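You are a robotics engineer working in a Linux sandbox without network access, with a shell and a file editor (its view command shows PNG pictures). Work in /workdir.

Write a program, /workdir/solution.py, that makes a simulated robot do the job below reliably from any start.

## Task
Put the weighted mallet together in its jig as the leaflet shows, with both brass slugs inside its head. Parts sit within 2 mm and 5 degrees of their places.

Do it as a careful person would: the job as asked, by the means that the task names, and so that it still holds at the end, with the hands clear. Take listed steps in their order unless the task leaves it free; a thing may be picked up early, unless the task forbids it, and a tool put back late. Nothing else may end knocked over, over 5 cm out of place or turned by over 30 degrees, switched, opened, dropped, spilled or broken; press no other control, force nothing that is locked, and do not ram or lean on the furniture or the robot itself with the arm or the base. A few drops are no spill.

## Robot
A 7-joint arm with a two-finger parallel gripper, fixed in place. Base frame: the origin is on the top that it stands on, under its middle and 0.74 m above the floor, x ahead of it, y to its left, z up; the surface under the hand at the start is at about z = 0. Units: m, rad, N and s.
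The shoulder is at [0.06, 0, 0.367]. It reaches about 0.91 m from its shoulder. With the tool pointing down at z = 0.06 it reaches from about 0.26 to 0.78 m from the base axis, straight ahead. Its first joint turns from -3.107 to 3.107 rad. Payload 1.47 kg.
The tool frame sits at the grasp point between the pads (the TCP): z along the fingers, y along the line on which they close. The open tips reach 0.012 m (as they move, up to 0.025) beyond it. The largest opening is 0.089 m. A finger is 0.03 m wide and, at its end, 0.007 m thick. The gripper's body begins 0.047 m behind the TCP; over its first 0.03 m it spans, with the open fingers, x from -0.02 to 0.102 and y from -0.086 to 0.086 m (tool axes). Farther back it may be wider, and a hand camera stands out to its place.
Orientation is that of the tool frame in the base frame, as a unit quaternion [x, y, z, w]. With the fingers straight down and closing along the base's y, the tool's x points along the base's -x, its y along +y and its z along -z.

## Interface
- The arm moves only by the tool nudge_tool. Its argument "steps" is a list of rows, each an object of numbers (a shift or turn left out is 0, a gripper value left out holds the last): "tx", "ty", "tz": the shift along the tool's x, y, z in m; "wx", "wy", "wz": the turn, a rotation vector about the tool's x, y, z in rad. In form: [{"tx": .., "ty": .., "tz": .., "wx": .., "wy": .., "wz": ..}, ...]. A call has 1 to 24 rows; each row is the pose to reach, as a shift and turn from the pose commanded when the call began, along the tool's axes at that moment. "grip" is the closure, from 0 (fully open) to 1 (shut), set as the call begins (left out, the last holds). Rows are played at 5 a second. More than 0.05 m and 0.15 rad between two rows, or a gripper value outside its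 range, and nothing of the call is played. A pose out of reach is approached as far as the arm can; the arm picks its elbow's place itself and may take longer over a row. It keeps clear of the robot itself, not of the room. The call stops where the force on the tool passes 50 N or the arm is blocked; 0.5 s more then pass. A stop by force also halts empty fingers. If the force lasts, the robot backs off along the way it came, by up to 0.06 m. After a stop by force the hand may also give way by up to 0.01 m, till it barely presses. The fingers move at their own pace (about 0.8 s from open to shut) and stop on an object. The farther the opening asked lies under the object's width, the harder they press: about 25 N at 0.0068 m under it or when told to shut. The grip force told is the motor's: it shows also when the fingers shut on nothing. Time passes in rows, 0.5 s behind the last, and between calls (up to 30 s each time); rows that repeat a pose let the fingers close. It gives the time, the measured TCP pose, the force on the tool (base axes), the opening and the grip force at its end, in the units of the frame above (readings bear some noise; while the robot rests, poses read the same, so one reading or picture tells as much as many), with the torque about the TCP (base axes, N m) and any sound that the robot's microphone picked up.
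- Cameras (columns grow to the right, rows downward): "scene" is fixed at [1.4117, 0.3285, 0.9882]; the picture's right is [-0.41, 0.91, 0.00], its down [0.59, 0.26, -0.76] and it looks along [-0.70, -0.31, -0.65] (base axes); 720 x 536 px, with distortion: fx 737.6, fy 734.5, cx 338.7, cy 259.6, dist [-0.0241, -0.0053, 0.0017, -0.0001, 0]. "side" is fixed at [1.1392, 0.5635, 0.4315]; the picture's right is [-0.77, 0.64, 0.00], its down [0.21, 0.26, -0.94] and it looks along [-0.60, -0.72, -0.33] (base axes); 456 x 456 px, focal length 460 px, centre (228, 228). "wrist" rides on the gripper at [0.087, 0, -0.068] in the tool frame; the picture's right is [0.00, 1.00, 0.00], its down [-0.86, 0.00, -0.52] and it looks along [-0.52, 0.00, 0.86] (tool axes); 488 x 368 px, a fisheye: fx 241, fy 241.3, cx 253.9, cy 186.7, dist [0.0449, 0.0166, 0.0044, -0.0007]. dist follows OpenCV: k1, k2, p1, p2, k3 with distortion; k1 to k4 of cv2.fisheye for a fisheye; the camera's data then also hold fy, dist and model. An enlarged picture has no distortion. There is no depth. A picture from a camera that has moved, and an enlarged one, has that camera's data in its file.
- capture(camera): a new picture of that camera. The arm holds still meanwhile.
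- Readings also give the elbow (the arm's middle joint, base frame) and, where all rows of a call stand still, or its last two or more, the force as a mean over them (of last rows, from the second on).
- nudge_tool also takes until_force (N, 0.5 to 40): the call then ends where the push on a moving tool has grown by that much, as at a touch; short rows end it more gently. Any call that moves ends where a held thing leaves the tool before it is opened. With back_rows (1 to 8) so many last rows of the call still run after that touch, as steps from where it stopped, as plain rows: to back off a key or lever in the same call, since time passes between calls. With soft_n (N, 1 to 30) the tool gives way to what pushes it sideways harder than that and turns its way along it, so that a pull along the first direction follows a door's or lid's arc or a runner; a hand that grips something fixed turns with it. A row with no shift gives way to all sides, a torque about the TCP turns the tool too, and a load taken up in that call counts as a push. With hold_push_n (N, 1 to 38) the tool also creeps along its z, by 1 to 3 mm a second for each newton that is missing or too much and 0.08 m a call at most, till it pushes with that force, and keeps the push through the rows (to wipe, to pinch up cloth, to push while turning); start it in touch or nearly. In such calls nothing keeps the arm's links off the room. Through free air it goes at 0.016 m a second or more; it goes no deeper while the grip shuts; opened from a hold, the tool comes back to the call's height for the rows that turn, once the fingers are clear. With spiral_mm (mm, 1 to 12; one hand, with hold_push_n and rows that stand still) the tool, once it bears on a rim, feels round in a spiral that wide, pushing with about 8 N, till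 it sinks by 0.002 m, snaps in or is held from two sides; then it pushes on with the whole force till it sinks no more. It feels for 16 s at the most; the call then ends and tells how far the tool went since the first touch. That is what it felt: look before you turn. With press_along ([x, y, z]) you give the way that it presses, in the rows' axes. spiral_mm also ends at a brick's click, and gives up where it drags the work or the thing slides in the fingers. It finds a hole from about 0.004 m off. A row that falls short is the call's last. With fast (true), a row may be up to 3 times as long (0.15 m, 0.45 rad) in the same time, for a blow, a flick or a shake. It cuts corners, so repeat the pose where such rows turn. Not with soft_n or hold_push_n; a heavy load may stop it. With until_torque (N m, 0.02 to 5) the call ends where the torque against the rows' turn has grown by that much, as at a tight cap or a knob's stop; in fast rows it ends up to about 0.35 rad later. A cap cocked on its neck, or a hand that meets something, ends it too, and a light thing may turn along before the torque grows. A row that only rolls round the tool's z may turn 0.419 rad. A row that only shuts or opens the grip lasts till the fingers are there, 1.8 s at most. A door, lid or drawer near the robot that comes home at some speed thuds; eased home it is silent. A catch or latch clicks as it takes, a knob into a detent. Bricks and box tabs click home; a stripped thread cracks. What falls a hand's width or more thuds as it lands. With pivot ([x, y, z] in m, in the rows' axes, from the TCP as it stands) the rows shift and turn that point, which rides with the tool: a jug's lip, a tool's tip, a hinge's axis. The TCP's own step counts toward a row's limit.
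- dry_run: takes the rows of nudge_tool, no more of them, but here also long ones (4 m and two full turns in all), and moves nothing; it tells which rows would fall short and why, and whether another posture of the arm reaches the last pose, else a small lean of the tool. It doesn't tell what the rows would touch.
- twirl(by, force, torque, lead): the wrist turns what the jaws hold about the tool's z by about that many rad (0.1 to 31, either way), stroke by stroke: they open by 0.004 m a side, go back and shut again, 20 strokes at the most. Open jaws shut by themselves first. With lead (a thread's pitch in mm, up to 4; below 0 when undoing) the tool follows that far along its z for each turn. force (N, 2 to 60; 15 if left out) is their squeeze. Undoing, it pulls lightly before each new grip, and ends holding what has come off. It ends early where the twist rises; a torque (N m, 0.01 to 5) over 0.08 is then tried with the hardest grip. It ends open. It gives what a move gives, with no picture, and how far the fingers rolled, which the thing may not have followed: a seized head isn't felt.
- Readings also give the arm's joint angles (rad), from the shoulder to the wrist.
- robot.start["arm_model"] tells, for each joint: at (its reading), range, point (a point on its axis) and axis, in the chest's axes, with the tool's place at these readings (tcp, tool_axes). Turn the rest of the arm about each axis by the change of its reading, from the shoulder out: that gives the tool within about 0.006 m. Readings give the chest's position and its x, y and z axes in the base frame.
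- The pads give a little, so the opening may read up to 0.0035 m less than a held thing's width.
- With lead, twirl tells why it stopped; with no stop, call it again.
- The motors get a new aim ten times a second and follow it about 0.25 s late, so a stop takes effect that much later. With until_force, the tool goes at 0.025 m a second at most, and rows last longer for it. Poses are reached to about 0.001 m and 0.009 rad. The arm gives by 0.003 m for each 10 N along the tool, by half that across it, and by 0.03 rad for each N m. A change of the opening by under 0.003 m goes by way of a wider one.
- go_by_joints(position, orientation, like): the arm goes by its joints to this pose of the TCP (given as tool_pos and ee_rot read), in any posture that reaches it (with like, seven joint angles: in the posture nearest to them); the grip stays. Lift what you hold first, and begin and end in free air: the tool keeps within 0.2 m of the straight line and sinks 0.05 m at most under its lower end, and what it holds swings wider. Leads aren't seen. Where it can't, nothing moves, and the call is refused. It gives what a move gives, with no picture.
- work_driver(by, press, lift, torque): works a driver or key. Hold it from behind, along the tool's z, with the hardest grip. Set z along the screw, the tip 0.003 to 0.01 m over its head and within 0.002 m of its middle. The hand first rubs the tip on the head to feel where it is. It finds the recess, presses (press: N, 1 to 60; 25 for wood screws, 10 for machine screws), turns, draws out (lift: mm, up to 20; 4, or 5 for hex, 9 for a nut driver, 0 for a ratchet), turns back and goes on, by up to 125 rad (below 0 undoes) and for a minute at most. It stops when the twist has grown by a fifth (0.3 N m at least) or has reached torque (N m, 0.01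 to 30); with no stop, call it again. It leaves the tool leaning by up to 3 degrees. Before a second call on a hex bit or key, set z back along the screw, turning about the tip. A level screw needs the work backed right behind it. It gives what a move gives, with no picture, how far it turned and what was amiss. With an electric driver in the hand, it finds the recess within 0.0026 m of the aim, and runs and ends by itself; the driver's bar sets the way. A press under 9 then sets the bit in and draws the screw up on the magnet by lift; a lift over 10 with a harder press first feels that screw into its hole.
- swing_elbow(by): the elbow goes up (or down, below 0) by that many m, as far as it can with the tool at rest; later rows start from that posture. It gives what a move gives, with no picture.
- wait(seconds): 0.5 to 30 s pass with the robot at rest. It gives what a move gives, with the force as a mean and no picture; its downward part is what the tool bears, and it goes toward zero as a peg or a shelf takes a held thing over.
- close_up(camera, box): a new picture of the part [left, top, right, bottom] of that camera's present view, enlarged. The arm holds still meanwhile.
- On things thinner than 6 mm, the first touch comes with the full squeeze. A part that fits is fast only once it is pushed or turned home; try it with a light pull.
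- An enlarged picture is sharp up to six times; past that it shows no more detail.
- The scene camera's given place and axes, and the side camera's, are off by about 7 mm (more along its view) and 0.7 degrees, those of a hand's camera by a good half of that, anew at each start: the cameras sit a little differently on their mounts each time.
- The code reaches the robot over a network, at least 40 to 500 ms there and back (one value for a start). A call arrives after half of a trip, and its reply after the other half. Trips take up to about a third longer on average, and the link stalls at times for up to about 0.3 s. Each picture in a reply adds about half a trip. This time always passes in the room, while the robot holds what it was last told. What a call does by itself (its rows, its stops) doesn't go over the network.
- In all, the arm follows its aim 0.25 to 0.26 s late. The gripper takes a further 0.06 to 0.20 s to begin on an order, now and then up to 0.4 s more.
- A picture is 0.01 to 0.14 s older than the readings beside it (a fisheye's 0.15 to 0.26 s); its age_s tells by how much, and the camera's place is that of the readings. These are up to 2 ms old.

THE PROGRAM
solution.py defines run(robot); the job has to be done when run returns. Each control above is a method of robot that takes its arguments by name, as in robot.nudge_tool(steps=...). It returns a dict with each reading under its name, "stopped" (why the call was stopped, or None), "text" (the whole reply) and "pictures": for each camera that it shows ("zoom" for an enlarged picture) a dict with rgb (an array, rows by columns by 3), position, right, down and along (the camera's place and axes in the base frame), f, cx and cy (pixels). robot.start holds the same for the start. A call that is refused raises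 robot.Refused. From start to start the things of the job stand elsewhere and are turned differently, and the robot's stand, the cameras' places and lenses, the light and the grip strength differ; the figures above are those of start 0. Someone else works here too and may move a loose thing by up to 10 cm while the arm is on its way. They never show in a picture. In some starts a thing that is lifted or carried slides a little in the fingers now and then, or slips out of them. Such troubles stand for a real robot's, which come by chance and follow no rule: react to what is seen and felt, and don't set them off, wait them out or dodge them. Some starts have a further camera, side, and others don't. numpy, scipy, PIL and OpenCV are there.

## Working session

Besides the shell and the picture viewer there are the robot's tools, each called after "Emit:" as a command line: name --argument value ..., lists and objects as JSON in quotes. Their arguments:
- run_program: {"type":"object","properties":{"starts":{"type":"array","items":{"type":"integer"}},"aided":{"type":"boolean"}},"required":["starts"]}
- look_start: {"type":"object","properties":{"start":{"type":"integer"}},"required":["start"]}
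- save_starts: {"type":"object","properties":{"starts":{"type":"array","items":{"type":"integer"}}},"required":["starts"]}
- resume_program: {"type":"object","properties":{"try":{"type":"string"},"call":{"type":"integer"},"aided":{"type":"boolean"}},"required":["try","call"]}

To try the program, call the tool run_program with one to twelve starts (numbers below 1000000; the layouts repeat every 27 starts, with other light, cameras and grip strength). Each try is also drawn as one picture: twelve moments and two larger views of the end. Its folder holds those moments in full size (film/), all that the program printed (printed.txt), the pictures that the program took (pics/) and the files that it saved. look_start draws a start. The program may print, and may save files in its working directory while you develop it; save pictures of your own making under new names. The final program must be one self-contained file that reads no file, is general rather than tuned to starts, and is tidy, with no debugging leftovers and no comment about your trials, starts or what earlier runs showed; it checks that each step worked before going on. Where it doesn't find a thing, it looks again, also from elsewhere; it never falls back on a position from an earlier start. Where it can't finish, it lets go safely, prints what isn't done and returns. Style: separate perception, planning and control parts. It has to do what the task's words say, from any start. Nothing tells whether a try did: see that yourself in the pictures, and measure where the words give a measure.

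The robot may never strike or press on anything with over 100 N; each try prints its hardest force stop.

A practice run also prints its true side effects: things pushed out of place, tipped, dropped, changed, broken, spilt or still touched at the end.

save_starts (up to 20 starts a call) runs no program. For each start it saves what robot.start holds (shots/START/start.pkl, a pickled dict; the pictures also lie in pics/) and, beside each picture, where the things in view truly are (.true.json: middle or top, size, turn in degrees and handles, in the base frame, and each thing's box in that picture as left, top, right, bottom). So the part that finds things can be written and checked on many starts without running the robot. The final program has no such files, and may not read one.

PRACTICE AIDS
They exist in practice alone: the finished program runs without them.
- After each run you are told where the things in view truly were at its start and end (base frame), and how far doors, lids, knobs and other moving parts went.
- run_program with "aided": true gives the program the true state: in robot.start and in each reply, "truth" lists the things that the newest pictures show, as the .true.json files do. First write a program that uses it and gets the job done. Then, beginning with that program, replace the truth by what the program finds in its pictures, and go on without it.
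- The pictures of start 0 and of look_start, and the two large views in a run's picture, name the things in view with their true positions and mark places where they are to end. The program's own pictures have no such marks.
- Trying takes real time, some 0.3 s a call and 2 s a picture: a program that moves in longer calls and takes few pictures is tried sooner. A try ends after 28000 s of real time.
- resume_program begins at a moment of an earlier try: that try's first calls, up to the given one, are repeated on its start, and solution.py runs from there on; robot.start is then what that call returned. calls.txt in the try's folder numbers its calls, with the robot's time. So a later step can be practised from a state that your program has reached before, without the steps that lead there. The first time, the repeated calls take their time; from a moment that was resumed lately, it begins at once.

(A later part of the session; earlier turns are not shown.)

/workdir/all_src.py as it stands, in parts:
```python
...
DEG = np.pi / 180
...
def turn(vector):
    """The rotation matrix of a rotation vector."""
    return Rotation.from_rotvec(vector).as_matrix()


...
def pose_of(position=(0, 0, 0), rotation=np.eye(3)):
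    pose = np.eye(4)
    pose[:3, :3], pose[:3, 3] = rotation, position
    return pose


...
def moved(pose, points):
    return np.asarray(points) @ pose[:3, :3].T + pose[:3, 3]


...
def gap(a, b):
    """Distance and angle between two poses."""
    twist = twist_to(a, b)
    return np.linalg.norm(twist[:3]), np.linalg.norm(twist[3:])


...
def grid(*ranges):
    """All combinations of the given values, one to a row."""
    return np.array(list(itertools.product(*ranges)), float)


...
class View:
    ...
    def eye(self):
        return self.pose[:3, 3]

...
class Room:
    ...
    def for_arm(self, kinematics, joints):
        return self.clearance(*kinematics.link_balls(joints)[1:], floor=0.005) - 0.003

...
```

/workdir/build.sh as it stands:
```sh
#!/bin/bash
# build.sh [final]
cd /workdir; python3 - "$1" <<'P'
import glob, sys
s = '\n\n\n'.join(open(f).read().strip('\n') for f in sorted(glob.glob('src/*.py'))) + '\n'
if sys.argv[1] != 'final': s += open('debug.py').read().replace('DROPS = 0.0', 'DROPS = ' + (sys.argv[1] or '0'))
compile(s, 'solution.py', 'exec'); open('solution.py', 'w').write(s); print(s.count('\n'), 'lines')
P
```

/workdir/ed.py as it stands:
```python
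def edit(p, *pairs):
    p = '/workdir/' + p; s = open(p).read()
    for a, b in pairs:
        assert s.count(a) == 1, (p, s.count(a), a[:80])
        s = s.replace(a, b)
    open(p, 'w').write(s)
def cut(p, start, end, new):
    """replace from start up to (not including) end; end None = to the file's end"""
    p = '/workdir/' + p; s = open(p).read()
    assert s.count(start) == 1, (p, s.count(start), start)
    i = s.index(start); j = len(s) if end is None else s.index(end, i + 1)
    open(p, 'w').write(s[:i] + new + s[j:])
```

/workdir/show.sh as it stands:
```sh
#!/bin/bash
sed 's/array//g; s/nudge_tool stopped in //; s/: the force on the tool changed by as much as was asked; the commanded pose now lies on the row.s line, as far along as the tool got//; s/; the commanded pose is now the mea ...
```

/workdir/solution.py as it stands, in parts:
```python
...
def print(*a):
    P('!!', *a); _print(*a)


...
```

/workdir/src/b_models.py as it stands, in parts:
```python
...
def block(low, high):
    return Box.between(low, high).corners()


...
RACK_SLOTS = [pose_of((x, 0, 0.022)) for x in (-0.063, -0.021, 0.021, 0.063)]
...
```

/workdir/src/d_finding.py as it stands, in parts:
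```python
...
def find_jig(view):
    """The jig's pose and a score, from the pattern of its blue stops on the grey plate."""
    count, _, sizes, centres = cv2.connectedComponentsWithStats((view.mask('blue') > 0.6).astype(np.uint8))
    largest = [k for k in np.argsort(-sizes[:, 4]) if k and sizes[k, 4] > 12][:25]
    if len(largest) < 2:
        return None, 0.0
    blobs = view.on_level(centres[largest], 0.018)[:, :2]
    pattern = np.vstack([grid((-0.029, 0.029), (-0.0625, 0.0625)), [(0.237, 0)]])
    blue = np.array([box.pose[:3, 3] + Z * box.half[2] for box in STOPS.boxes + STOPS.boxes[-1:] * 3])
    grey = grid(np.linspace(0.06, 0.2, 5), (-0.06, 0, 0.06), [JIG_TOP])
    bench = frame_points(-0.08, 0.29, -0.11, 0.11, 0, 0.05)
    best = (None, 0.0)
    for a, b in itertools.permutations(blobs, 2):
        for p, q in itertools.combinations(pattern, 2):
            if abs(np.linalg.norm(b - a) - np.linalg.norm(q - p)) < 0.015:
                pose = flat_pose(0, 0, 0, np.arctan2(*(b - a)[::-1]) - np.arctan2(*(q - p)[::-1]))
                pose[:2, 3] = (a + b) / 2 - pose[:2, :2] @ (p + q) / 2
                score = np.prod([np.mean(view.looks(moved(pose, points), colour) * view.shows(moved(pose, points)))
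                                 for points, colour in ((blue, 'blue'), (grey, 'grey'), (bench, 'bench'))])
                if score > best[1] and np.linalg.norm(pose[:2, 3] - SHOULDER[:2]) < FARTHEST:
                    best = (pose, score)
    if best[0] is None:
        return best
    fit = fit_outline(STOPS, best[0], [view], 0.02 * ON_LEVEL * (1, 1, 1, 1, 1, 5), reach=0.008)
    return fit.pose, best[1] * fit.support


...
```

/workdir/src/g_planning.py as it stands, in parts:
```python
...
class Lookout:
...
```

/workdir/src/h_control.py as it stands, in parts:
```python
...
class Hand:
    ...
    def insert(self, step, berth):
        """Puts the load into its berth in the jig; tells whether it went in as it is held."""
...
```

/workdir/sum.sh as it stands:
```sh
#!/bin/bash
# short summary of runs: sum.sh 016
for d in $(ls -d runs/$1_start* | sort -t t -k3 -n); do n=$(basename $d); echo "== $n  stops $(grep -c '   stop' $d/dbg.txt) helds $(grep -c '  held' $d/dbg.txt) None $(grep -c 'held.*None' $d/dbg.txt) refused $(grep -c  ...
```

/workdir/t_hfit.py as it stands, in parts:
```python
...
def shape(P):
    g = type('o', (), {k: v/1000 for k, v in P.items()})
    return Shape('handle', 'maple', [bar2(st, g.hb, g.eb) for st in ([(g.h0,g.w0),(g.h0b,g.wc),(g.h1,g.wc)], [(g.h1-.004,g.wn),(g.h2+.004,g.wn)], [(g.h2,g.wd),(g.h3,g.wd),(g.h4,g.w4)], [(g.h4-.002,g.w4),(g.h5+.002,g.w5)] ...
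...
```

```bash
cd /workdir && ./build.sh final && cat > lint.py <<'E'
import ast, re, collections, builtins
src = open('solution.py').read(); tree = ast.parse(src)
uses = collections.Counter(n.id for n in ast.walk(tree) if isinstance(n, ast.Name) and isinstance(n.ctx, ast.Load))
uses.update(n.attr for n in ast.walk(tree) if isinstance(n, ast.Attribute) and isinstance(n.ctx, ast.Load))
defs = set()
for n in ast.walk(tree):
    if isinstance(n, (ast.FunctionDef, ast.ClassDef)): defs.add(n.name)
    elif isinstance(n, ast.Name) and isinstance(n.ctx, ast.Store): defs.add(n.id)
    elif isinstance(n, ast.Attribute) and isinstance(n.ctx, ast.Store): defs.add(n.attr)
    elif isinstance(n, ast.alias): defs.add((n.asname or n.name).split('.')[0])
    elif isinstance(n, ast.arg): defs.add(n.arg)
print('unused:', sorted(d for d in defs if not uses[d] and not d.startswith('__') and d not in ('_', 'run')))
print('undefined:', sorted({n.id for n in ast.walk(tree) if isinstance(n, ast.Name)} - defs - set(dir(builtins)) - {h.name for h in ast.walk(tree) if isinstance(h, ast.ExceptHandler)}))
for f in ast.walk(tree):
    if isinstance(f, ast.FunctionDef):
        loads = {n.id for n in ast.walk(f) if isinstance(n, ast.Name) and isinstance(n.ctx, ast.Load)}
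        st = {n.id for n in ast.walk(f) if isinstance(n, ast.Name) and isinstance(n.ctx, ast.Store)} | {a.arg for a in f.args.args}
        if st - loads - {'_', 'self'}: print('local unused', f.name, st - loads - {'_', 'self'})
for k, l in enumerate(src.split('\n')):
    if len(l) > 120: print(k + 1, len(l), l.strip())
E
python3 lint.py
```

```text
2453 lines
unused: []
undefined: []
local unused find_jig {'count'}
226 123 inside = np.vstack([moved(box.pose, grid(*[np.linspace(-0.6, 0.6, 5)] * 2, (0.3, 0.8)) * (box.half + box.rounding))
934 123 swing = np.block([[np.eye(3), np.cross(np.eye(3), taken[:3, 3] - fit.pose[:3, 3])], [np.zeros((3, 3)), np.eye(3)]])
1071 124 starts = np.array([pose_of(middle, turn(Z * yaw) @ rest) for yaw in np.arange(0, 360, 3) * DEG for rest in shape.rests])
1236 121 slots = [slot for slot in RACK_SLOTS if not any(gap(pose @ slot, thing.pose)[0] < 0.02 for thing in world.loose)]
1677 126 works = (reached.all() and np.abs(postures - joints).max() < 0.9 and room.for_arm(self.kinematics, postures).min() > 0
1813 128 return [Lookout(tools[k], posture, cost) for k, posture, cost in zip(numbers[is_free], joints[is_free], costs[is_free])]
```

```bash
cd /workdir && cat > /tmp/e6.py <<'E'
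import sys; sys.path.insert(0, '/workdir')
from ed import *
edit('src/b_models.py', ('''        inside = np.vstack([moved(box.pose, grid(*[np.linspace(-0.6, 0.6, 5)] * 2, (0.3, 0.8)) * (box.half + box.rounding))
                            for box in self.boxes])
''', '''        shares = grid(*[np.linspace(-0.6, 0.6, 5)] * 2, (0.3, 0.8))
        inside = np.vstack([moved(box.pose, shares * (box.half + box.rounding)) for box in self.boxes])
'''))
edit('src/d_finding.py', ('    count, _, sizes, centres = cv2', '    _, _, sizes, centres = cv2'),
('''        swing = np.block([[np.eye(3), np.cross(np.eye(3), taken[:3, 3] - fit.pose[:3, 3])], [np.zeros((3, 3)), np.eye(3)]])
''', '''        swing = np.eye(6)
        swing[:3, 3:] = np.cross(np.eye(3), taken[:3, 3] - fit.pose[:3, 3])
'''), ('''    starts = np.array([pose_of(middle, turn(Z * yaw) @ rest) for yaw in np.arange(0, 360, 3) * DEG for rest in shape.rests])
''', '''    starts = np.array([pose_of(middle, turn(Z * yaw) @ rest)
                       for yaw in np.arange(0, 360, 3) * DEG for rest in shape.rests])
'''))
edit('src/e_eyes.py', ('''        slots = [slot for slot in RACK_SLOTS if not any(gap(pose @ slot, thing.pose)[0] < 0.02 for thing in world.loose)]
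''', '''        slots = [slot for slot in RACK_SLOTS if all(gap(pose @ slot, thing.pose)[0] > 0.02 for thing in world.loose)]
'''))
edit('src/g_planning.py', ('''        works = (reached.all() and np.abs(postures - joints).max() < 0.9 and room.for_arm(self.kinematics, postures).min() > 0
''', '''        works = (reached.all() and np.abs(postures - joints).max() < 0.9
                 and room.for_arm(self.kinematics, postures).min() > 0
'''), ('''        return [Lookout(tools[k], posture, cost) for k, posture, cost in zip(numbers[is_free], joints[is_free], costs[is_free])]
''', '''        return [Lookout(tools[numbers[k]], joints[k], costs[k]) for k in np.flatnonzero(is_free)]
'''))
E
python3 /tmp/e6.py && ./build.sh final && python3 lint.py && ./build.sh 0
```

```text
2456 lines
unused: []
undefined: []
2588 lines
```

Emit:
run_program --starts '[14,36,32,16,54,55,56,57,61,62,65,66]' --aided true

```text
start 14: the program ran to its end; ended at 527 s after 331 calls; force stops 0; side effects: none; picture: runs/034_start14/film.png
truly, at the start (base frame, m): mallet cheek middle [0.341, 0.23, 0.008], turned -138.0 degrees; mallet cheek middle [0.442, 0.289, 0.008], turned -136.0 degrees; mallet core middle [0.523, 0.183, 0.012], turned -150.0 degrees; brass slug middle [0.25, -0.269, 0.012], turned -178.0 degrees; mallet core middle [0.598, 0.302, 0.012], turned 41.0 degrees; brass slug middle [-0.074, -0.204, 0.012], turned 124.0 degrees; maple dowel middle [0.138, -0.257, 0.033], turned -143.0 degrees; maple dowel middle [0.104, -0.282, 0.033], turned -143.0 degrees; maple dowel middle [0.071, -0.308, 0.033], turned -143.0 degrees; maple dowel middle [0.038, -0.333, 0.033], turned -143.0 degrees; mallet handle middle [0.578, 0.04, 0.012], turned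 -144.0 degrees; mallet leaflet middle [0.56, -0.236, 0.133], turned -136.0 degrees
truly, at the end (base frame, m): mallet cheek middle [0.35, 0.031, 0.02], turned -135.0 degrees; mallet cheek middle [0.35, 0.032, 0.06], turned -135.0 degrees; mallet core middle [0.323, 0.059, 0.04], turned -135.0 degrees; brass slug middle [0.322, 0.059, 0.04], turned -128.0 degrees; mallet core middle [0.377, 0.004, 0.04], turned 45.0 degrees; brass slug middle [0.377, 0.004, 0.04], turned -81.0 degrees; maple dowel middle [0.336, 0.072, 0.04], turned -56.0 degrees; maple dowel middle [0.309, 0.046, 0.04], turned -35.0 degrees; maple dowel middle [0.39, 0.017, 0.04], turned -77.0 degrees; maple dowel middle [0.364, -0.009, 0.04], turned -78.0 degrees; mallet handle middle [0.279, -0.04, 0.04], turned -135.0 degrees; mallet leaflet middle [0.56, -0.236, 0.133], turned -136.0 degrees
The mallet is put together.

start 36: the program ran to its end; ended at 548 s after 349 calls; force stops 0; side effects: none; picture: runs/034_start36/film.png
truly, at the start (base frame, m): mallet cheek middle [0.321, 0.306, 0.008], turned -117.0 degrees; mallet cheek middle [0.564, 0.294, 0.008], turned -170.0 degrees; mallet core middle [0.653, 0.132, 0.012], turned -178.0 degrees; brass slug middle [0.213, -0.001, 0.012], turned -75.0 degrees; mallet core middle [0.872, 0.105, 0.012], turned 65.0 degrees; brass slug middle [-0.101, 0.224, 0.012], turned -109.0 degrees; maple dowel middle [0.121, 0.266, 0.033], turned 146.0 degrees; maple dowel middle [0.086, 0.289, 0.033], turned 146.0 degrees; maple dowel middle [0.052, 0.313, 0.033], turned 146.0 degrees; maple dowel middle [0.017, 0.336, 0.033], turned 146.0 degrees; mallet handle middle [0.655, 0.025, 0.012], turned 177.0 degrees; dowel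 rack middle [0.069, 0.301, 0.011], turned 146.0 degrees
truly, at the end (base frame, m): mallet cheek middle [0.42, 0.125, 0.02], turned -180.0 degrees; mallet cheek middle [0.42, 0.125, 0.06], turned -180.0 degrees; mallet core middle [0.42, 0.164, 0.04], turned -180.0 degrees; brass slug middle [0.42, 0.165, 0.04], turned -80.0 degrees; mallet core middle [0.42, 0.087, 0.04], turned 0.0 degrees; brass slug middle [0.42, 0.088, 0.04], turned -173.0 degrees; maple dowel middle [0.438, 0.164, 0.04], turned 147.0 degrees; maple dowel middle [0.401, 0.164, 0.04], turned 124.0 degrees; maple dowel middle [0.439, 0.087, 0.04], turned 56.0 degrees; maple dowel middle [0.402, 0.087, 0.04], turned 57.0 degrees; mallet handle middle [0.319, 0.125, 0.04], turned 180.0 degrees; mallet leaflet middle [0.392, -0.146, 0.133], turned -176.0 degrees
The mallet is put together.

start 32: the program ran to its end; ended at 618 s after 456 calls; force stops 0; side effects: none; picture: runs/034_start32/film.png
truly, at the start (base frame, m): mallet cheek middle [0.534, 0.365, 0.008], turned 71.0 degrees; mallet cheek middle [0.643, 0.235, 0.008], turned 165.0 degrees; mallet core middle [0.674, 0.371, 0.012], turned 150.0 degrees; brass slug middle [0.046, 0.275, 0.012], turned -167.0 degrees; mallet core middle [0.739, 0.03, 0.012], turned 138.0 degrees; brass slug middle [0.121, 0.307, 0.012], turned -66.0 degrees; maple dowel middle [0.212, 0.415, 0.033], turned 180.0 degrees; maple dowel middle [0.17, 0.415, 0.033], turned 180.0 degrees; maple dowel middle [0.128, 0.415, 0.033], turned 180.0 degrees; maple dowel middle [0.086, 0.415, 0.033], turned 180.0 degrees; mallet handle middle [0.683, 0.118, 0.012], turned 176.0 degrees; mallet leaflet middle [0.381, -0.076, 0.133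], turned -169.0 degrees
truly, at the end (base frame, m): mallet cheek middle [0.42, 0.225, 0.02], turned 0.0 degrees; mallet cheek middle [0.42, 0.225, 0.06], turned -180.0 degrees; mallet core middle [0.42, 0.186, 0.04], turned 180.0 degrees; brass slug middle [0.421, 0.187, 0.04], turned -166.0 degrees; mallet core middle [0.42, 0.264, 0.04], turned -180.0 degrees; brass slug middle [0.42, 0.264, 0.04], turned -110.0 degrees; maple dowel middle [0.439, 0.264, 0.04], turned 146.0 degrees; maple dowel middle [0.402, 0.264, 0.04], turned 169.0 degrees; maple dowel middle [0.439, 0.186, 0.04], turned 123.0 degrees; maple dowel middle [0.402, 0.186, 0.04], turned 123.0 degrees; mallet handle middle [0.319, 0.225, 0.04], turned -180.0 degrees; mallet leaflet middle [0.381, -0.076, 0.133], turned -169.0 degrees
rear right dowel: the dowel has left the fingers
rear right dowel: the arm was stopped (the held thing left the tool; the commanded pose is now the measured one)
right core: the fingers did not close on the core
left slug: the slug has left the fingers
left slug: the arm was stopped (the held thing left the tool; the commanded pose is now the measured one)
The mallet is put together.

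start 16: the program ran to its end; ended at 568 s after 405 calls; force stops 0; side effects: none; picture: runs/034_start16/film.png
truly, at the start (base frame, m): mallet cheek middle [0.58, -0.174, 0.008], turned -173.0 degrees; mallet cheek middle [0.684, -0.104, 0.008], turned -153.0 degrees; mallet core middle [0.814, -0.239, 0.012], turned -166.0 degrees; brass slug middle [0.245, -0.01, 0.012], turned -33.0 degrees; mallet core middle [0.758, 0.028, 0.012], turned 97.0 degrees; brass slug middle [0.273, -0.053, 0.012], turned 148.0 degrees; maple dowel middle [0.12, -0.228, 0.033], turned 159.0 degrees; maple dowel middle [0.081, -0.212, 0.033], turned 159.0 degrees; maple dowel middle [0.042, -0.197, 0.033], turned 159.0 degrees; maple dowel middle [0.003, -0.182, 0.033], turned 159.0 degrees; mallet handle middle [0.73, -0.328, 0.012], turned 178.0 degrees; dowel rack middle [0.061, -0.205, 0.011], turned 159.0 degrees; mallet leaflet middle [0.504, -0.51, 0.133], turned -170.0 degrees
truly, at the end (base frame, m): mallet cheek middle [0.47, -0.225, 0.02], turned 180.0 degrees; mallet cheek middle [0.47, -0.225, 0.06], turned 180.0 degrees; mallet core middle [0.471, -0.264, 0.04], turned 0.0 degrees; brass slug middle [0.47, -0.264, 0.04], turned -10.0 degrees; mallet core middle [0.471, -0.186, 0.04], turned 0.0 degrees; brass slug middle [0.471, -0.186, 0.04], turned 169.0 degrees; maple dowel middle [0.489, -0.186, 0.04], turned 101.0 degrees; maple dowel middle [0.452, -0.186, 0.04], turned -147.0 degrees; maple dowel middle [0.489, -0.264, 0.04], turned 101.0 degrees; maple dowel middle [0.452, -0.264, 0.04], turned -169.0 degrees; mallet handle middle [0.369, -0.225, 0.04], turned 180.0 degrees; mallet leaflet middle [0.504, -0.51, 0.133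], turned -170.0 degrees
left core: the arm fell short of its aim
left slug: the fingers did not close on the slug
The mallet is put together.

start 54: the program ran to its end; ended at 503 s after 342 calls; force stops 0; side effects: none; picture: runs/034_start54/film.png
truly, at the start (base frame, m): mallet cheek middle [0.536, -0.022, 0.008], turned 62.0 degrees; mallet cheek middle [0.807, -0.136, 0.008], turned 98.0 degrees; mallet core middle [0.736, 0.088, 0.012], turned -143.0 degrees; brass slug middle [0.176, 0.063, 0.012], turned 96.0 degrees; mallet core middle [0.563, -0.31, 0.012], turned -51.0 degrees; brass slug middle [0.302, -0.272, 0.012], turned 56.0 degrees; maple dowel middle [0.172, -0.246, 0.033], turned -180.0 degrees; maple dowel middle [0.13, -0.246, 0.033], turned -180.0 degrees; maple dowel middle [0.088, -0.246, 0.033], turned -180.0 degrees; maple dowel middle [0.046, -0.247, 0.033], turned -180.0 degrees; mallet handle middle [0.789, -0.349, 0.012], turned 140.0 degrees; mallet leaflet middle [0.424, -0.49, 0.133], turned -178.0 degrees; dowel rack middle [0.109, -0.246, 0.011], turned -180.0 degrees
truly, at the end (base frame, m): mallet cheek middle [0.52, -0.175, 0.06], turned 0.0 degrees; mallet cheek middle [0.52, -0.175, 0.02], turned -180.0 degrees; mallet core middle [0.52, -0.215, 0.04], turned -180.0 degrees; brass slug middle [0.52, -0.215, 0.04], turned 124.0 degrees; mallet core middle [0.52, -0.137, 0.04], turned 0.0 degrees; brass slug middle [0.52, -0.136, 0.04], turned -33.0 degrees; maple dowel middle [0.539, -0.137, 0.04], turned 101.0 degrees; maple dowel middle [0.502, -0.137, 0.04], turned 123.0 degrees; maple dowel middle [0.539, -0.214, 0.04], turned 124.0 degrees; maple dowel middle [0.502, -0.214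, 0.04], turned 124.0 degrees; mallet handle middle [0.419, -0.175, 0.04], turned 180.0 degrees; mallet leaflet middle [0.424, -0.49, 0.133], turned -178.0 degrees
left slug: the fingers did not close on the slug
The mallet is put together.

start 55: the program ran to its end; ended at 665 s after 389 calls; force stops 0; side effects: none; picture: runs/034_start55/film.png
truly, at the start (base frame, m): mallet cheek middle [0.476, 0.446, 0.008], turned 75.0 degrees; mallet cheek middle [0.775, 0.293, 0.008], turned -50.0 degrees; mallet core middle [0.627, 0.398, 0.012], turned 37.0 degrees; brass slug middle [0.316, 0.093, 0.012], turned 91.0 degrees; mallet core middle [0.627, 0.311, 0.012], turned 155.0 degrees; brass slug middle [0.135, 0.336, 0.012], turned 18.0 degrees; maple dowel middle [0.316, 0.424, 0.033], turned -159.0 degrees; maple dowel middle [0.277, 0.408, 0.033], turned -159.0 degrees; maple dowel middle [0.238, 0.393, 0.033], turned -159.0 degrees; maple dowel middle [0.199, 0.378, 0.033], turned -159.0 degrees; mallet handle middle [0.754, 0.14, 0.012], turned -171.0 degrees; dowel rack middle [0.257, 0.401, 0.011], turned -159.0 degrees
truly, at the end (base frame, m): mallet cheek middle [0.52, 0.225, 0.02], turned 0.0 degrees; mallet cheek middle [0.521, 0.224, 0.06], turned 180.0 degrees; mallet core middle [0.52, 0.187, 0.04], turned -1.0 degrees; brass slug middle [0.52, 0.264, 0.04], turned -101.0 degrees; mallet core middle [0.52, 0.264, 0.04], turned 180.0 degrees; brass slug middle [0.52, 0.187, 0.04], turned -33.0 degrees; maple dowel middle [0.539, 0.264, 0.04], turned -169.0 degrees; maple dowel middle [0.502, 0.264, 0.04], turned -169.0 degrees; maple dowel middle [0.539, 0.186, 0.04], turned 169.0 degrees; maple dowel middle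 [0.502, 0.187, 0.04], turned -169.0 degrees; mallet handle middle [0.42, 0.225, 0.04], turned -180.0 degrees; dowel rack middle [0.259, 0.401, 0.011], turned -158.0 degrees; mallet leaflet middle [0.423, -0.039, 0.133], turned 178.0 degrees
truly, parts that move: brown mailer left inner wall turns from 90 (shut) to 0 (open) degrees: 0 at the start, 0 to 0 on the way, 0 at the end
The mallet is put together.

start 56: the program ran to its end; ended at 544 s after 326 calls; force stops 0; side effects: none; picture: runs/034_start56/film.png
truly, at the start (base frame, m): mallet cheek middle [0.733, -0.176, 0.008], turned -33.0 degrees; mallet cheek middle [0.778, -0.356, 0.008], turned 18.0 degrees; mallet core middle [0.737, -0.456, 0.012], turned 151.0 degrees; brass slug middle [0.585, 0.015, 0.012], turned 79.0 degrees; mallet core middle [0.633, -0.333, 0.012], turned 61.0 degrees; brass slug middle [0.233, 0.272, 0.012], turned 13.0 degrees; maple dowel middle [0.448, 0.11, 0.033], turned 141.0 degrees; maple dowel middle [0.415, 0.136, 0.033], turned 141.0 degrees; maple dowel middle [0.383, 0.162, 0.033], turned 141.0 degrees; maple dowel middle [0.35, 0.189, 0.033], turned 141.0 degrees; mallet handle middle [0.591, -0.466, 0.012], turned 124.0 degrees; dowel rack middle [0.399, 0.149, 0.011], turned 141.0 degrees
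truly, at the end (base frame, m): mallet cheek middle [0.527, -0.209, 0.02], turned -45.0 degrees; mallet cheek middle [0.526, -0.209, 0.06], turned -45.0 degrees; mallet core middle [0.5, -0.236, 0.04], turned -45.0 degrees; brass slug middle [0.555, -0.181, 0.04], turned 62.0 degrees; mallet core middle [0.554, -0.181, 0.04], turned 135.0 degrees; brass slug middle [0.5, -0.236, 0.04], turned -80.0 degrees; maple dowel middle [0.567, -0.194, 0.04], turned 101.0 degrees; maple dowel middle [0.541, -0.168, 0.04], turned 101.0 degrees; maple dowel middle [0.513, -0.249, 0.04], turned 101.0 degrees; maple dowel middle [0.486, -0.223, 0.04], turned 79.0 degrees; mallet handle middle [0.455, -0.137, 0.04], turned 135.0 degrees; dowel rack middle [0.402, 0.144, 0.011], turned 142.0 degrees
The mallet is put together.

start 57: the program ran to its end; ended at 556 s after 393 calls; force stops 0; side effects: none; picture: runs/034_start57/film.png
truly, at the start (base frame, m): mallet cheek middle [0.521, -0.232, 0.008], turned 143.0 degrees; mallet cheek middle [0.736, -0.133, 0.008], turned 126.0 degrees; mallet core middle [0.597, -0.346, 0.012], turned -12.0 degrees; brass slug middle [0.164, -0.001, 0.012], turned 23.0 degrees; mallet core middle [0.601, -0.069, 0.012], turned 143.0 degrees; brass slug middle [0.239, 0.099, 0.012], turned 137.0 degrees; maple dowel middle [0.28, 0.187, 0.033], turned 102.0 degrees; maple dowel middle [0.271, 0.228, 0.033], turned 102.0 degrees; maple dowel middle [0.262, 0.269, 0.033], turned 102.0 degrees; maple dowel middle [0.253, 0.31, 0.033], turned 102.0 degrees; mallet handle middle [0.721, -0.434, 0.012], turned 52.0 degrees; mallet leaflet middle [0.335, -0.345, 0.133], turned 132.0 degrees
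truly, at the end (base frame, m): mallet cheek middle [0.457, -0.138, 0.02], turned 135.0 degrees; mallet cheek middle [0.456, -0.138, 0.06], turned 135.0 degrees; mallet core middle [0.43, -0.165, 0.04], turned -45.0 degrees; brass slug middle [0.485, -0.11, 0.04], turned 10.0 degrees; mallet core middle [0.484, -0.11, 0.04], turned 135.0 degrees; brass slug middle [0.43, -0.166, 0.04], turned 56.0 degrees; maple dowel middle [0.497, -0.123, 0.04], turned 56.0 degrees; maple dowel middle [0.471, -0.097, 0.04], turned 56.0 degrees; maple dowel middle [0.442, -0.178, 0.04], turned 33.0 degrees; maple dowel middle [0.416, -0.152, 0.04], turned -124.0 degrees; mallet handle middle [0.385, -0.066, 0.04], turned 135.0 degrees; mallet leaflet middle [0.335, -0.345, 0.133], turned 132.0 degrees
lower cheek: the cheek has left the fingers
The mallet is put together.

start 61: the program ran to its end; ended at 651 s after 441 calls; force stops 0; side effects: none; picture: runs/034_start61/film.png
truly, at the start (base frame, m): mallet cheek middle [0.636, -0.329, 0.008], turned 35.0 degrees; mallet cheek middle [0.557, -0.444, 0.008], turned -178.0 degrees; mallet core middle [0.635, -0.532, 0.012], turned 124.0 degrees; brass slug middle [0.149, -0.118, 0.012], turned -174.0 degrees; mallet core middle [0.375, -0.596, 0.012], turned -120.0 degrees; brass slug middle [0.237, -0.37, 0.012], turned -48.0 degrees; maple dowel middle [0.287, 0.07, 0.033], turned 117.0 degrees; maple dowel middle [0.267, 0.107, 0.033], turned 117.0 degrees; maple dowel middle [0.248, 0.144, 0.033], turned 117.0 degrees; maple dowel middle [0.229, 0.182, 0.033], turned 117.0 degrees; mallet handle middle [0.465, -0.53, 0.012], turned 132.0 degrees; mallet leaflet middle [0.086, -0.414, 0.133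], turned 138.0 degrees
truly, at the end (base frame, m): mallet cheek middle [0.385, -0.279, 0.06], turned -45.0 degrees; mallet cheek middle [0.386, -0.28, 0.02], turned 135.0 degrees; mallet core middle [0.359, -0.307, 0.04], turned -45.0 degrees; brass slug middle [0.359, -0.307, 0.04], turned 143.0 degrees; mallet core middle [0.413, -0.252, 0.04], turned -44.0 degrees; brass slug middle [0.413, -0.252, 0.04], turned -123.0 degrees; maple dowel middle [0.426, -0.265, 0.04], turned -168.0 degrees; maple dowel middle [0.4, -0.239, 0.04], turned 124.0 degrees; maple dowel middle [0.371, -0.32, 0.04], turned 129.0 degrees; maple dowel middle [0.345, -0.293, 0.04], turned 84.0 degrees; mallet handle middle [0.315, -0.208, 0.04], turned 135.0 degrees; mallet leaflet middle [0.086, -0.414, 0.133], turned 138.0 degrees
lower cheek: the cheek has left the fingers
left slug: the slug has left the fingers
The mallet is put together.

start 62: the program ran to its end; ended at 584 s after 402 calls; force stops 0; side effects: none; picture: runs/034_start62/film.png
truly, at the start (base frame, m): mallet cheek middle [0.412, 0.393, 0.008], turned 32.0 degrees; mallet cheek middle [0.577, 0.385, 0.008], turned -126.0 degrees; mallet core middle [0.652, 0.477, 0.012], turned -6.0 degrees; brass slug middle [0.26, 0.143, 0.012], turned -34.0 degrees; mallet core middle [0.779, 0.366, 0.012], turned -165.0 degrees; brass slug middle [0.147, 0.082, 0.012], turned -167.0 degrees; maple dowel middle [0.297, -0.127, 0.033], turned -144.0 degrees; maple dowel middle [0.263, -0.151, 0.033], turned -144.0 degrees; maple dowel middle [0.229, -0.176, 0.033], turned -144.0 degrees; maple dowel middle [0.195, -0.2, 0.033], turned -144.0 degrees; mallet handle middle [0.685, 0.133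, 0.012], turned 38.0 degrees
truly, at the end (base frame, m): mallet cheek middle [0.491, 0.173, 0.06], turned 45.0 degrees; mallet cheek middle [0.492, 0.174, 0.02], turned -135.0 degrees; mallet core middle [0.465, 0.2, 0.04], turned -135.0 degrees; brass slug middle [0.465, 0.201, 0.04], turned 101.0 degrees; mallet core middle [0.519, 0.146, 0.04], turned 45.0 degrees; brass slug middle [0.519, 0.146, 0.04], turned -100.0 degrees; maple dowel middle [0.478, 0.214, 0.04], turned -169.0 degrees; maple dowel middle [0.451, 0.188, 0.04], turned -124.0 degrees; maple dowel middle [0.532, 0.159, 0.04], turned -169.0 degrees; maple dowel middle [0.506, 0.133, 0.04], turned -169.0 degrees; mallet handle middle [0.42, 0.102, 0.04], turned -135.0 degrees; mallet leaflet middle [0.694, -0.11, 0.133], turned -133.0 degrees
right slug: the slug has left the fingers
The mallet is put together.

start 65: the program ran to its end; ended at 670 s after 465 calls; force stops 0; side effects: none; picture: runs/034_start65/film.png
truly, at the start (base frame, m): mallet cheek middle [0.21, -0.107, 0.008], turned 96.0 degrees; mallet cheek middle [0.21, 0.09, 0.008], turned 67.0 degrees; mallet core middle [0.422, 0.219, 0.012], turned -80.0 degrees; brass slug middle [0.668, -0.249, 0.012], turned -108.0 degrees; mallet core middle [0.209, 0.271, 0.012], turned -44.0 degrees; brass slug middle [0.458, -0.425, 0.012], turned 104.0 degrees; maple dowel middle [0.676, -0.316, 0.033], turned -33.0 degrees; maple dowel middle [0.711, -0.339, 0.033], turned -33.0 degrees; maple dowel middle [0.747, -0.362, 0.033], turned -33.0 degrees; maple dowel middle [0.782, -0.384, 0.033], turned -33.0 degrees; mallet handle middle [0.446, 0.019, 0.012], turned -44.0 degrees; mallet leaflet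 middle [0.659, 0.016, 0.133], turned -42.0 degrees; dowel rack middle [0.729, -0.35, 0.011], turned -33.0 degrees
truly, at the end (base frame, m): mallet cheek middle [0.393, -0.074, 0.02], turned 135.0 degrees; mallet cheek middle [0.393, -0.074, 0.06], turned 135.0 degrees; mallet core middle [0.366, -0.101, 0.04], turned 135.0 degrees; brass slug middle [0.366, -0.101, 0.04], turned -123.0 degrees; mallet core middle [0.421, -0.046, 0.04], turned 135.0 degrees; brass slug middle [0.421, -0.046, 0.04], turned 134.0 degrees; maple dowel middle [0.353, -0.088, 0.04], turned 137.0 degrees; maple dowel middle [0.379, -0.114, 0.04], turned 151.0 degrees; maple dowel middle [0.407, -0.033, 0.04], turned -147.0 degrees; maple dowel middle [0.433, -0.06, 0.04], turned -169.0 degrees; mallet handle middle [0.463, -0.146, 0.04], turned -45.0 degrees; mallet leaflet middle [0.659, 0.016, 0.133], turned -42.0 degrees
lower cheek: the cheek has left the fingers
left core: the core has left the fingers
The mallet is put together.

start 66: the program ran to its end; ended at 902 s after 501 calls; force stops 0; side effects: none; picture: runs/034_start66/film.png
truly, at the start (base frame, m): mallet cheek middle [0.148, 0.315, 0.008], turned -49.0 degrees; mallet cheek middle [0.032, 0.49, 0.008], turned -18.0 degrees; mallet core middle [0.156, 0.5, 0.012], turned 163.0 degrees; brass slug middle [-0.028, -0.174, 0.012], turned -162.0 degrees; mallet core middle [0.245, 0.521, 0.012], turned 63.0 degrees; brass slug middle [0.164, -0.161, 0.012], turned -62.0 degrees; maple dowel middle [0.289, -0.199, 0.033], turned -101.0 degrees; maple dowel middle [0.281, -0.24, 0.033], turned -101.0 degrees; maple dowel middle [0.273, -0.282, 0.033], turned -101.0 degrees; maple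 dowel middle [0.265, -0.323, 0.033], turned -101.0 degrees; mallet handle middle [0.343, 0.554, 0.012], turned 91.0 degrees; mallet leaflet middle [0.541, 0.074, 0.133], turned -82.0 degrees
truly, at the end (base frame, m): mallet cheek middle [0.225, 0.17, 0.02], turned -90.0 degrees; mallet cheek middle [0.225, 0.169, 0.06], turned -90.0 degrees; mallet core middle [0.186, 0.17, 0.04], turned 90.0 degrees; mallet core middle [0.264, 0.17, 0.04], turned 90.0 degrees; maple dowel middle [0.187, 0.188, 0.04], turned -3.0 degrees; maple dowel middle [0.187, 0.151, 0.04], turned -56.0 degrees; maple dowel middle [0.264, 0.188, 0.04], turned -33.0 degrees; maple dowel middle [0.264, 0.151, 0.04], turned -78.0 degrees; mallet handle middle [0.225, 0.068, 0.04], turned -90.0 degrees; mallet leaflet middle [0.541, 0.074, 0.133], turned -82.0 degrees
truly, parts that move: brown mailer left inner wall turns from 90 (shut) to 0 (open) degrees: 0 at the start, 0 to 0 on the way, 0 at the end; brown mailer left wall top turns from 90 (shut) to 0 (open) degrees: 0 at the start, 0 to 0 on the way, 0 at the end; brown mailer left outer wall turns from 90 (shut) to 0 (open) degrees: 0 at the start, 0 to 0 on the way, 0 at the end
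left slug: the slug has left the fingers
left slug: the arm was stopped (the held thing left the tool; the commanded pose is now the measured one)
left slug: the slug could not be taken
handle: there is no way to take the handle
handle: the fingers did not close on the handle
handle: the handle has left the fingers
The mallet is put together.
```

```bash
cd /workdir; ./sum.sh 034 130 7
```

```text
== 034_start14  stops 3 helds 17 None 0 refused 0 [331 526s] end real 650 cpu 61
300 483s seated handle True sup 1.00 n 231 0. 0.1 -0.2 -0.8 0.8 -3.8
== 034_start16  stops 2 helds 18 None 0 refused 0 [405 568s] end real 833 cpu 111
216 308s !! left core: the arm fell short of its aim
235 328s fallen core True sup 0.72 n 622 jig 0.4 38.9 40.5 tilt 1 e -0.1 0.6 0.5 true tilt 0 cpu 3.4
301 424s !! left slug: the fingers did not close on the slug
367 525s seated handle False sup 1.00 n 243 1.8 0.2 0.5 0.1 2.3 -4.5
373 532s seated handle True sup 0.99 n 215 0.6 0.1 -0. -0.2 -0.3 -5.5
== 034_start32  stops 3 helds 16 None 0 refused 0 [456 618s] end real 818 cpu 122
113 149s !! rear right dowel: the dowel has left the fingers
114 151s !! rear right dowel: the arm was stopped the held thing left the tool
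148 181s fallen dowel True sup 0.92 n 197 jig -0.1 -42.8 33.6 tilt 90 e 0.4 -0. 0.6 true tilt 90 cpu 3.5
243 312s !! right core: the fingers did not close on the core
339 442s !! left slug: the slug has left the fingers
340 443s !! left slug: the arm was stopped the held thing left the tool
356 462s fallen slug True sup 0.80 n 177 jig 312.8 -122.6 9. tilt 90 e 0.4 0.6 0. true tilt 90 cpu 3.1
== 034_start36  stops 3 helds 15 None 0 refused 0 [349 548s] end real 673 cpu 75
311 494s seated handle True sup 0.99 n 250 0.4 0.2 -0.2 -0. 0.7 -0.5
== 034_start54  stops 0 helds 15 None 0 refused 0 [342 503s] end real 655 cpu 73
245 363s !! left slug: the fingers did not close on the slug
308 456s seated handle True sup 1.00 n 248 0.4 0.3 -0.1 0. 0.1 -5.4
== 034_start55  stops 7 helds 18 None 0 refused 0 [389 664s] end real 830 cpu 87
139 226s fallen dowel False sup 0.34 n 214 jig 300.9 -160.8 41.8 tilt 69 e -18.7 -7.3 8.8 true tilt 0 cpu 3.6
144 240s fallen dowel False sup 0.27 n 289 jig 301.9 -160.5 38.6 tilt 61 e 19.3 8.4 5.6 true tilt 0 cpu 4.4
354 610s seated handle True sup 1.00 n 260 0.7 0.1 -0.2 -0.1 0.2 3.7
== 034_start56  stops 0 helds 15 None 0 refused 0 [326 544s] end real 670 cpu 66
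290 483s seated handle True sup 0.99 n 265 -0.2 0.2 -0.3 -0. 0.2 4.6
== 034_start57  stops 4 helds 17 None 0 refused 0 [393 555s] end real 776 cpu 96
51 77s !! lower cheek: the cheek has left the fingers
84 112s fallen cheek True sup 0.99 n 555 jig -113.7 22.8 8. tilt 0 e 0.9 -0.8 -0. true tilt 0 cpu 2.4
305 422s detour handle True cpu 4
360 516s seated handle True sup 1.00 n 256 0.5 -0.5 -0.2 0.6 0.7 -0.7
== 034_start61  stops 8 helds 15 None 0 refused 4 [441 651s] end real 838 cpu 134
55 78s !! lower cheek: the cheek has left the fingers
74 102s fallen cheek True sup 0.95 n 594 jig -239.4 -6.4 8. tilt 0 e -0.1 1. -0. true tilt 0 cpu 2.1
288 402s !! left slug: the slug has left the fingers
315 428s fallen slug True sup 0.96 n 122 jig 282.5 36.5 9. tilt 90 e -0.1 0.9 0. true tilt 90 cpu 3.7
315 428s detour slug True cpu 17
336 486s detour slug True cpu 29
405 606s seated handle True sup 0.99 n 257 1.2 -0.3 -0.2 0.6 0.7 -1.6
== 034_start62  stops 11 helds 15 None 0 refused 0 [402 584s] end real 801 cpu 85
244 344s !! right slug: the slug has left the fingers
261 360s fallen slug False sup 0.00 n 0 jig 236.3 -324.7 9. tilt 0 e -131.1 64.8 -3. true tilt 180 cpu 0.6
266 368s fallen slug False sup 0.00 n 0 jig 236.3 -324.7 9. tilt 0 e -131.1 64.8 -3. true tilt 180 cpu 0.3
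278 382s fallen slug True sup 0.88 n 172 jig 189.4 -185.5 11.5 tilt 0 e 0.4 -0.6 -0.5 true tilt 180 cpu 2.6
369 547s seated handle True sup 1.00 n 258 0.2 0.6 -0.2 -1. 0.7 0.5
== 034_start65  stops 4 helds 15 None 0 refused 0 [465 670s] end real 944 cpu 147
56 82s !! lower cheek: the cheek has left the fingers
88 116s fallen cheek True sup 0.98 n 626 jig 3.5 -50.8 27.7 tilt 6 e -0. 0.2 -0.3 true tilt 6 cpu 2.6
244 338s !! left core: the core has left the fingers
263 358s fallen core True sup 0.94 n 737 jig -374.9 114.4 12. tilt 0 e 0.8 -0.2 -0. true tilt 0 cpu 2.3
350 472s fallen handle False sup 0.23 n 183 jig -201.2 -323.1 54.9 tilt 19 e -424.3 -179.1 42.9 true tilt 0 cpu 6.9
357 490s fallen handle False sup 0.28 n 262 jig -200.5 -322.9 55.8 tilt 21 e -423.7 -179.4 43.8 true tilt 0 cpu 8.3
369 511s fallen handle False sup 0.13 n 196 jig 61.2 -298.9 186. tilt 31 e -222. -347.8 174. true tilt 0 cpu 6.3
== 034_start66  stops 10 helds 15 None 0 refused 0 [501 902s] end real 1048 cpu 199
267 434s !! left slug: the slug has left the fingers
268 435s !! left slug: the arm was stopped the held thing left the tool
286 459s fallen slug True sup 0.98 n 165 jig 356.2 -47.3 9. tilt 90 e 0.1 0.8 0. true tilt 90 cpu 2.7
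286 459s detour slug True cpu 25
306 523s !! left slug: the slug could not be taken
334 569s detour handle False cpu 1
334 569s !! handle: there is no way to take the handle
```

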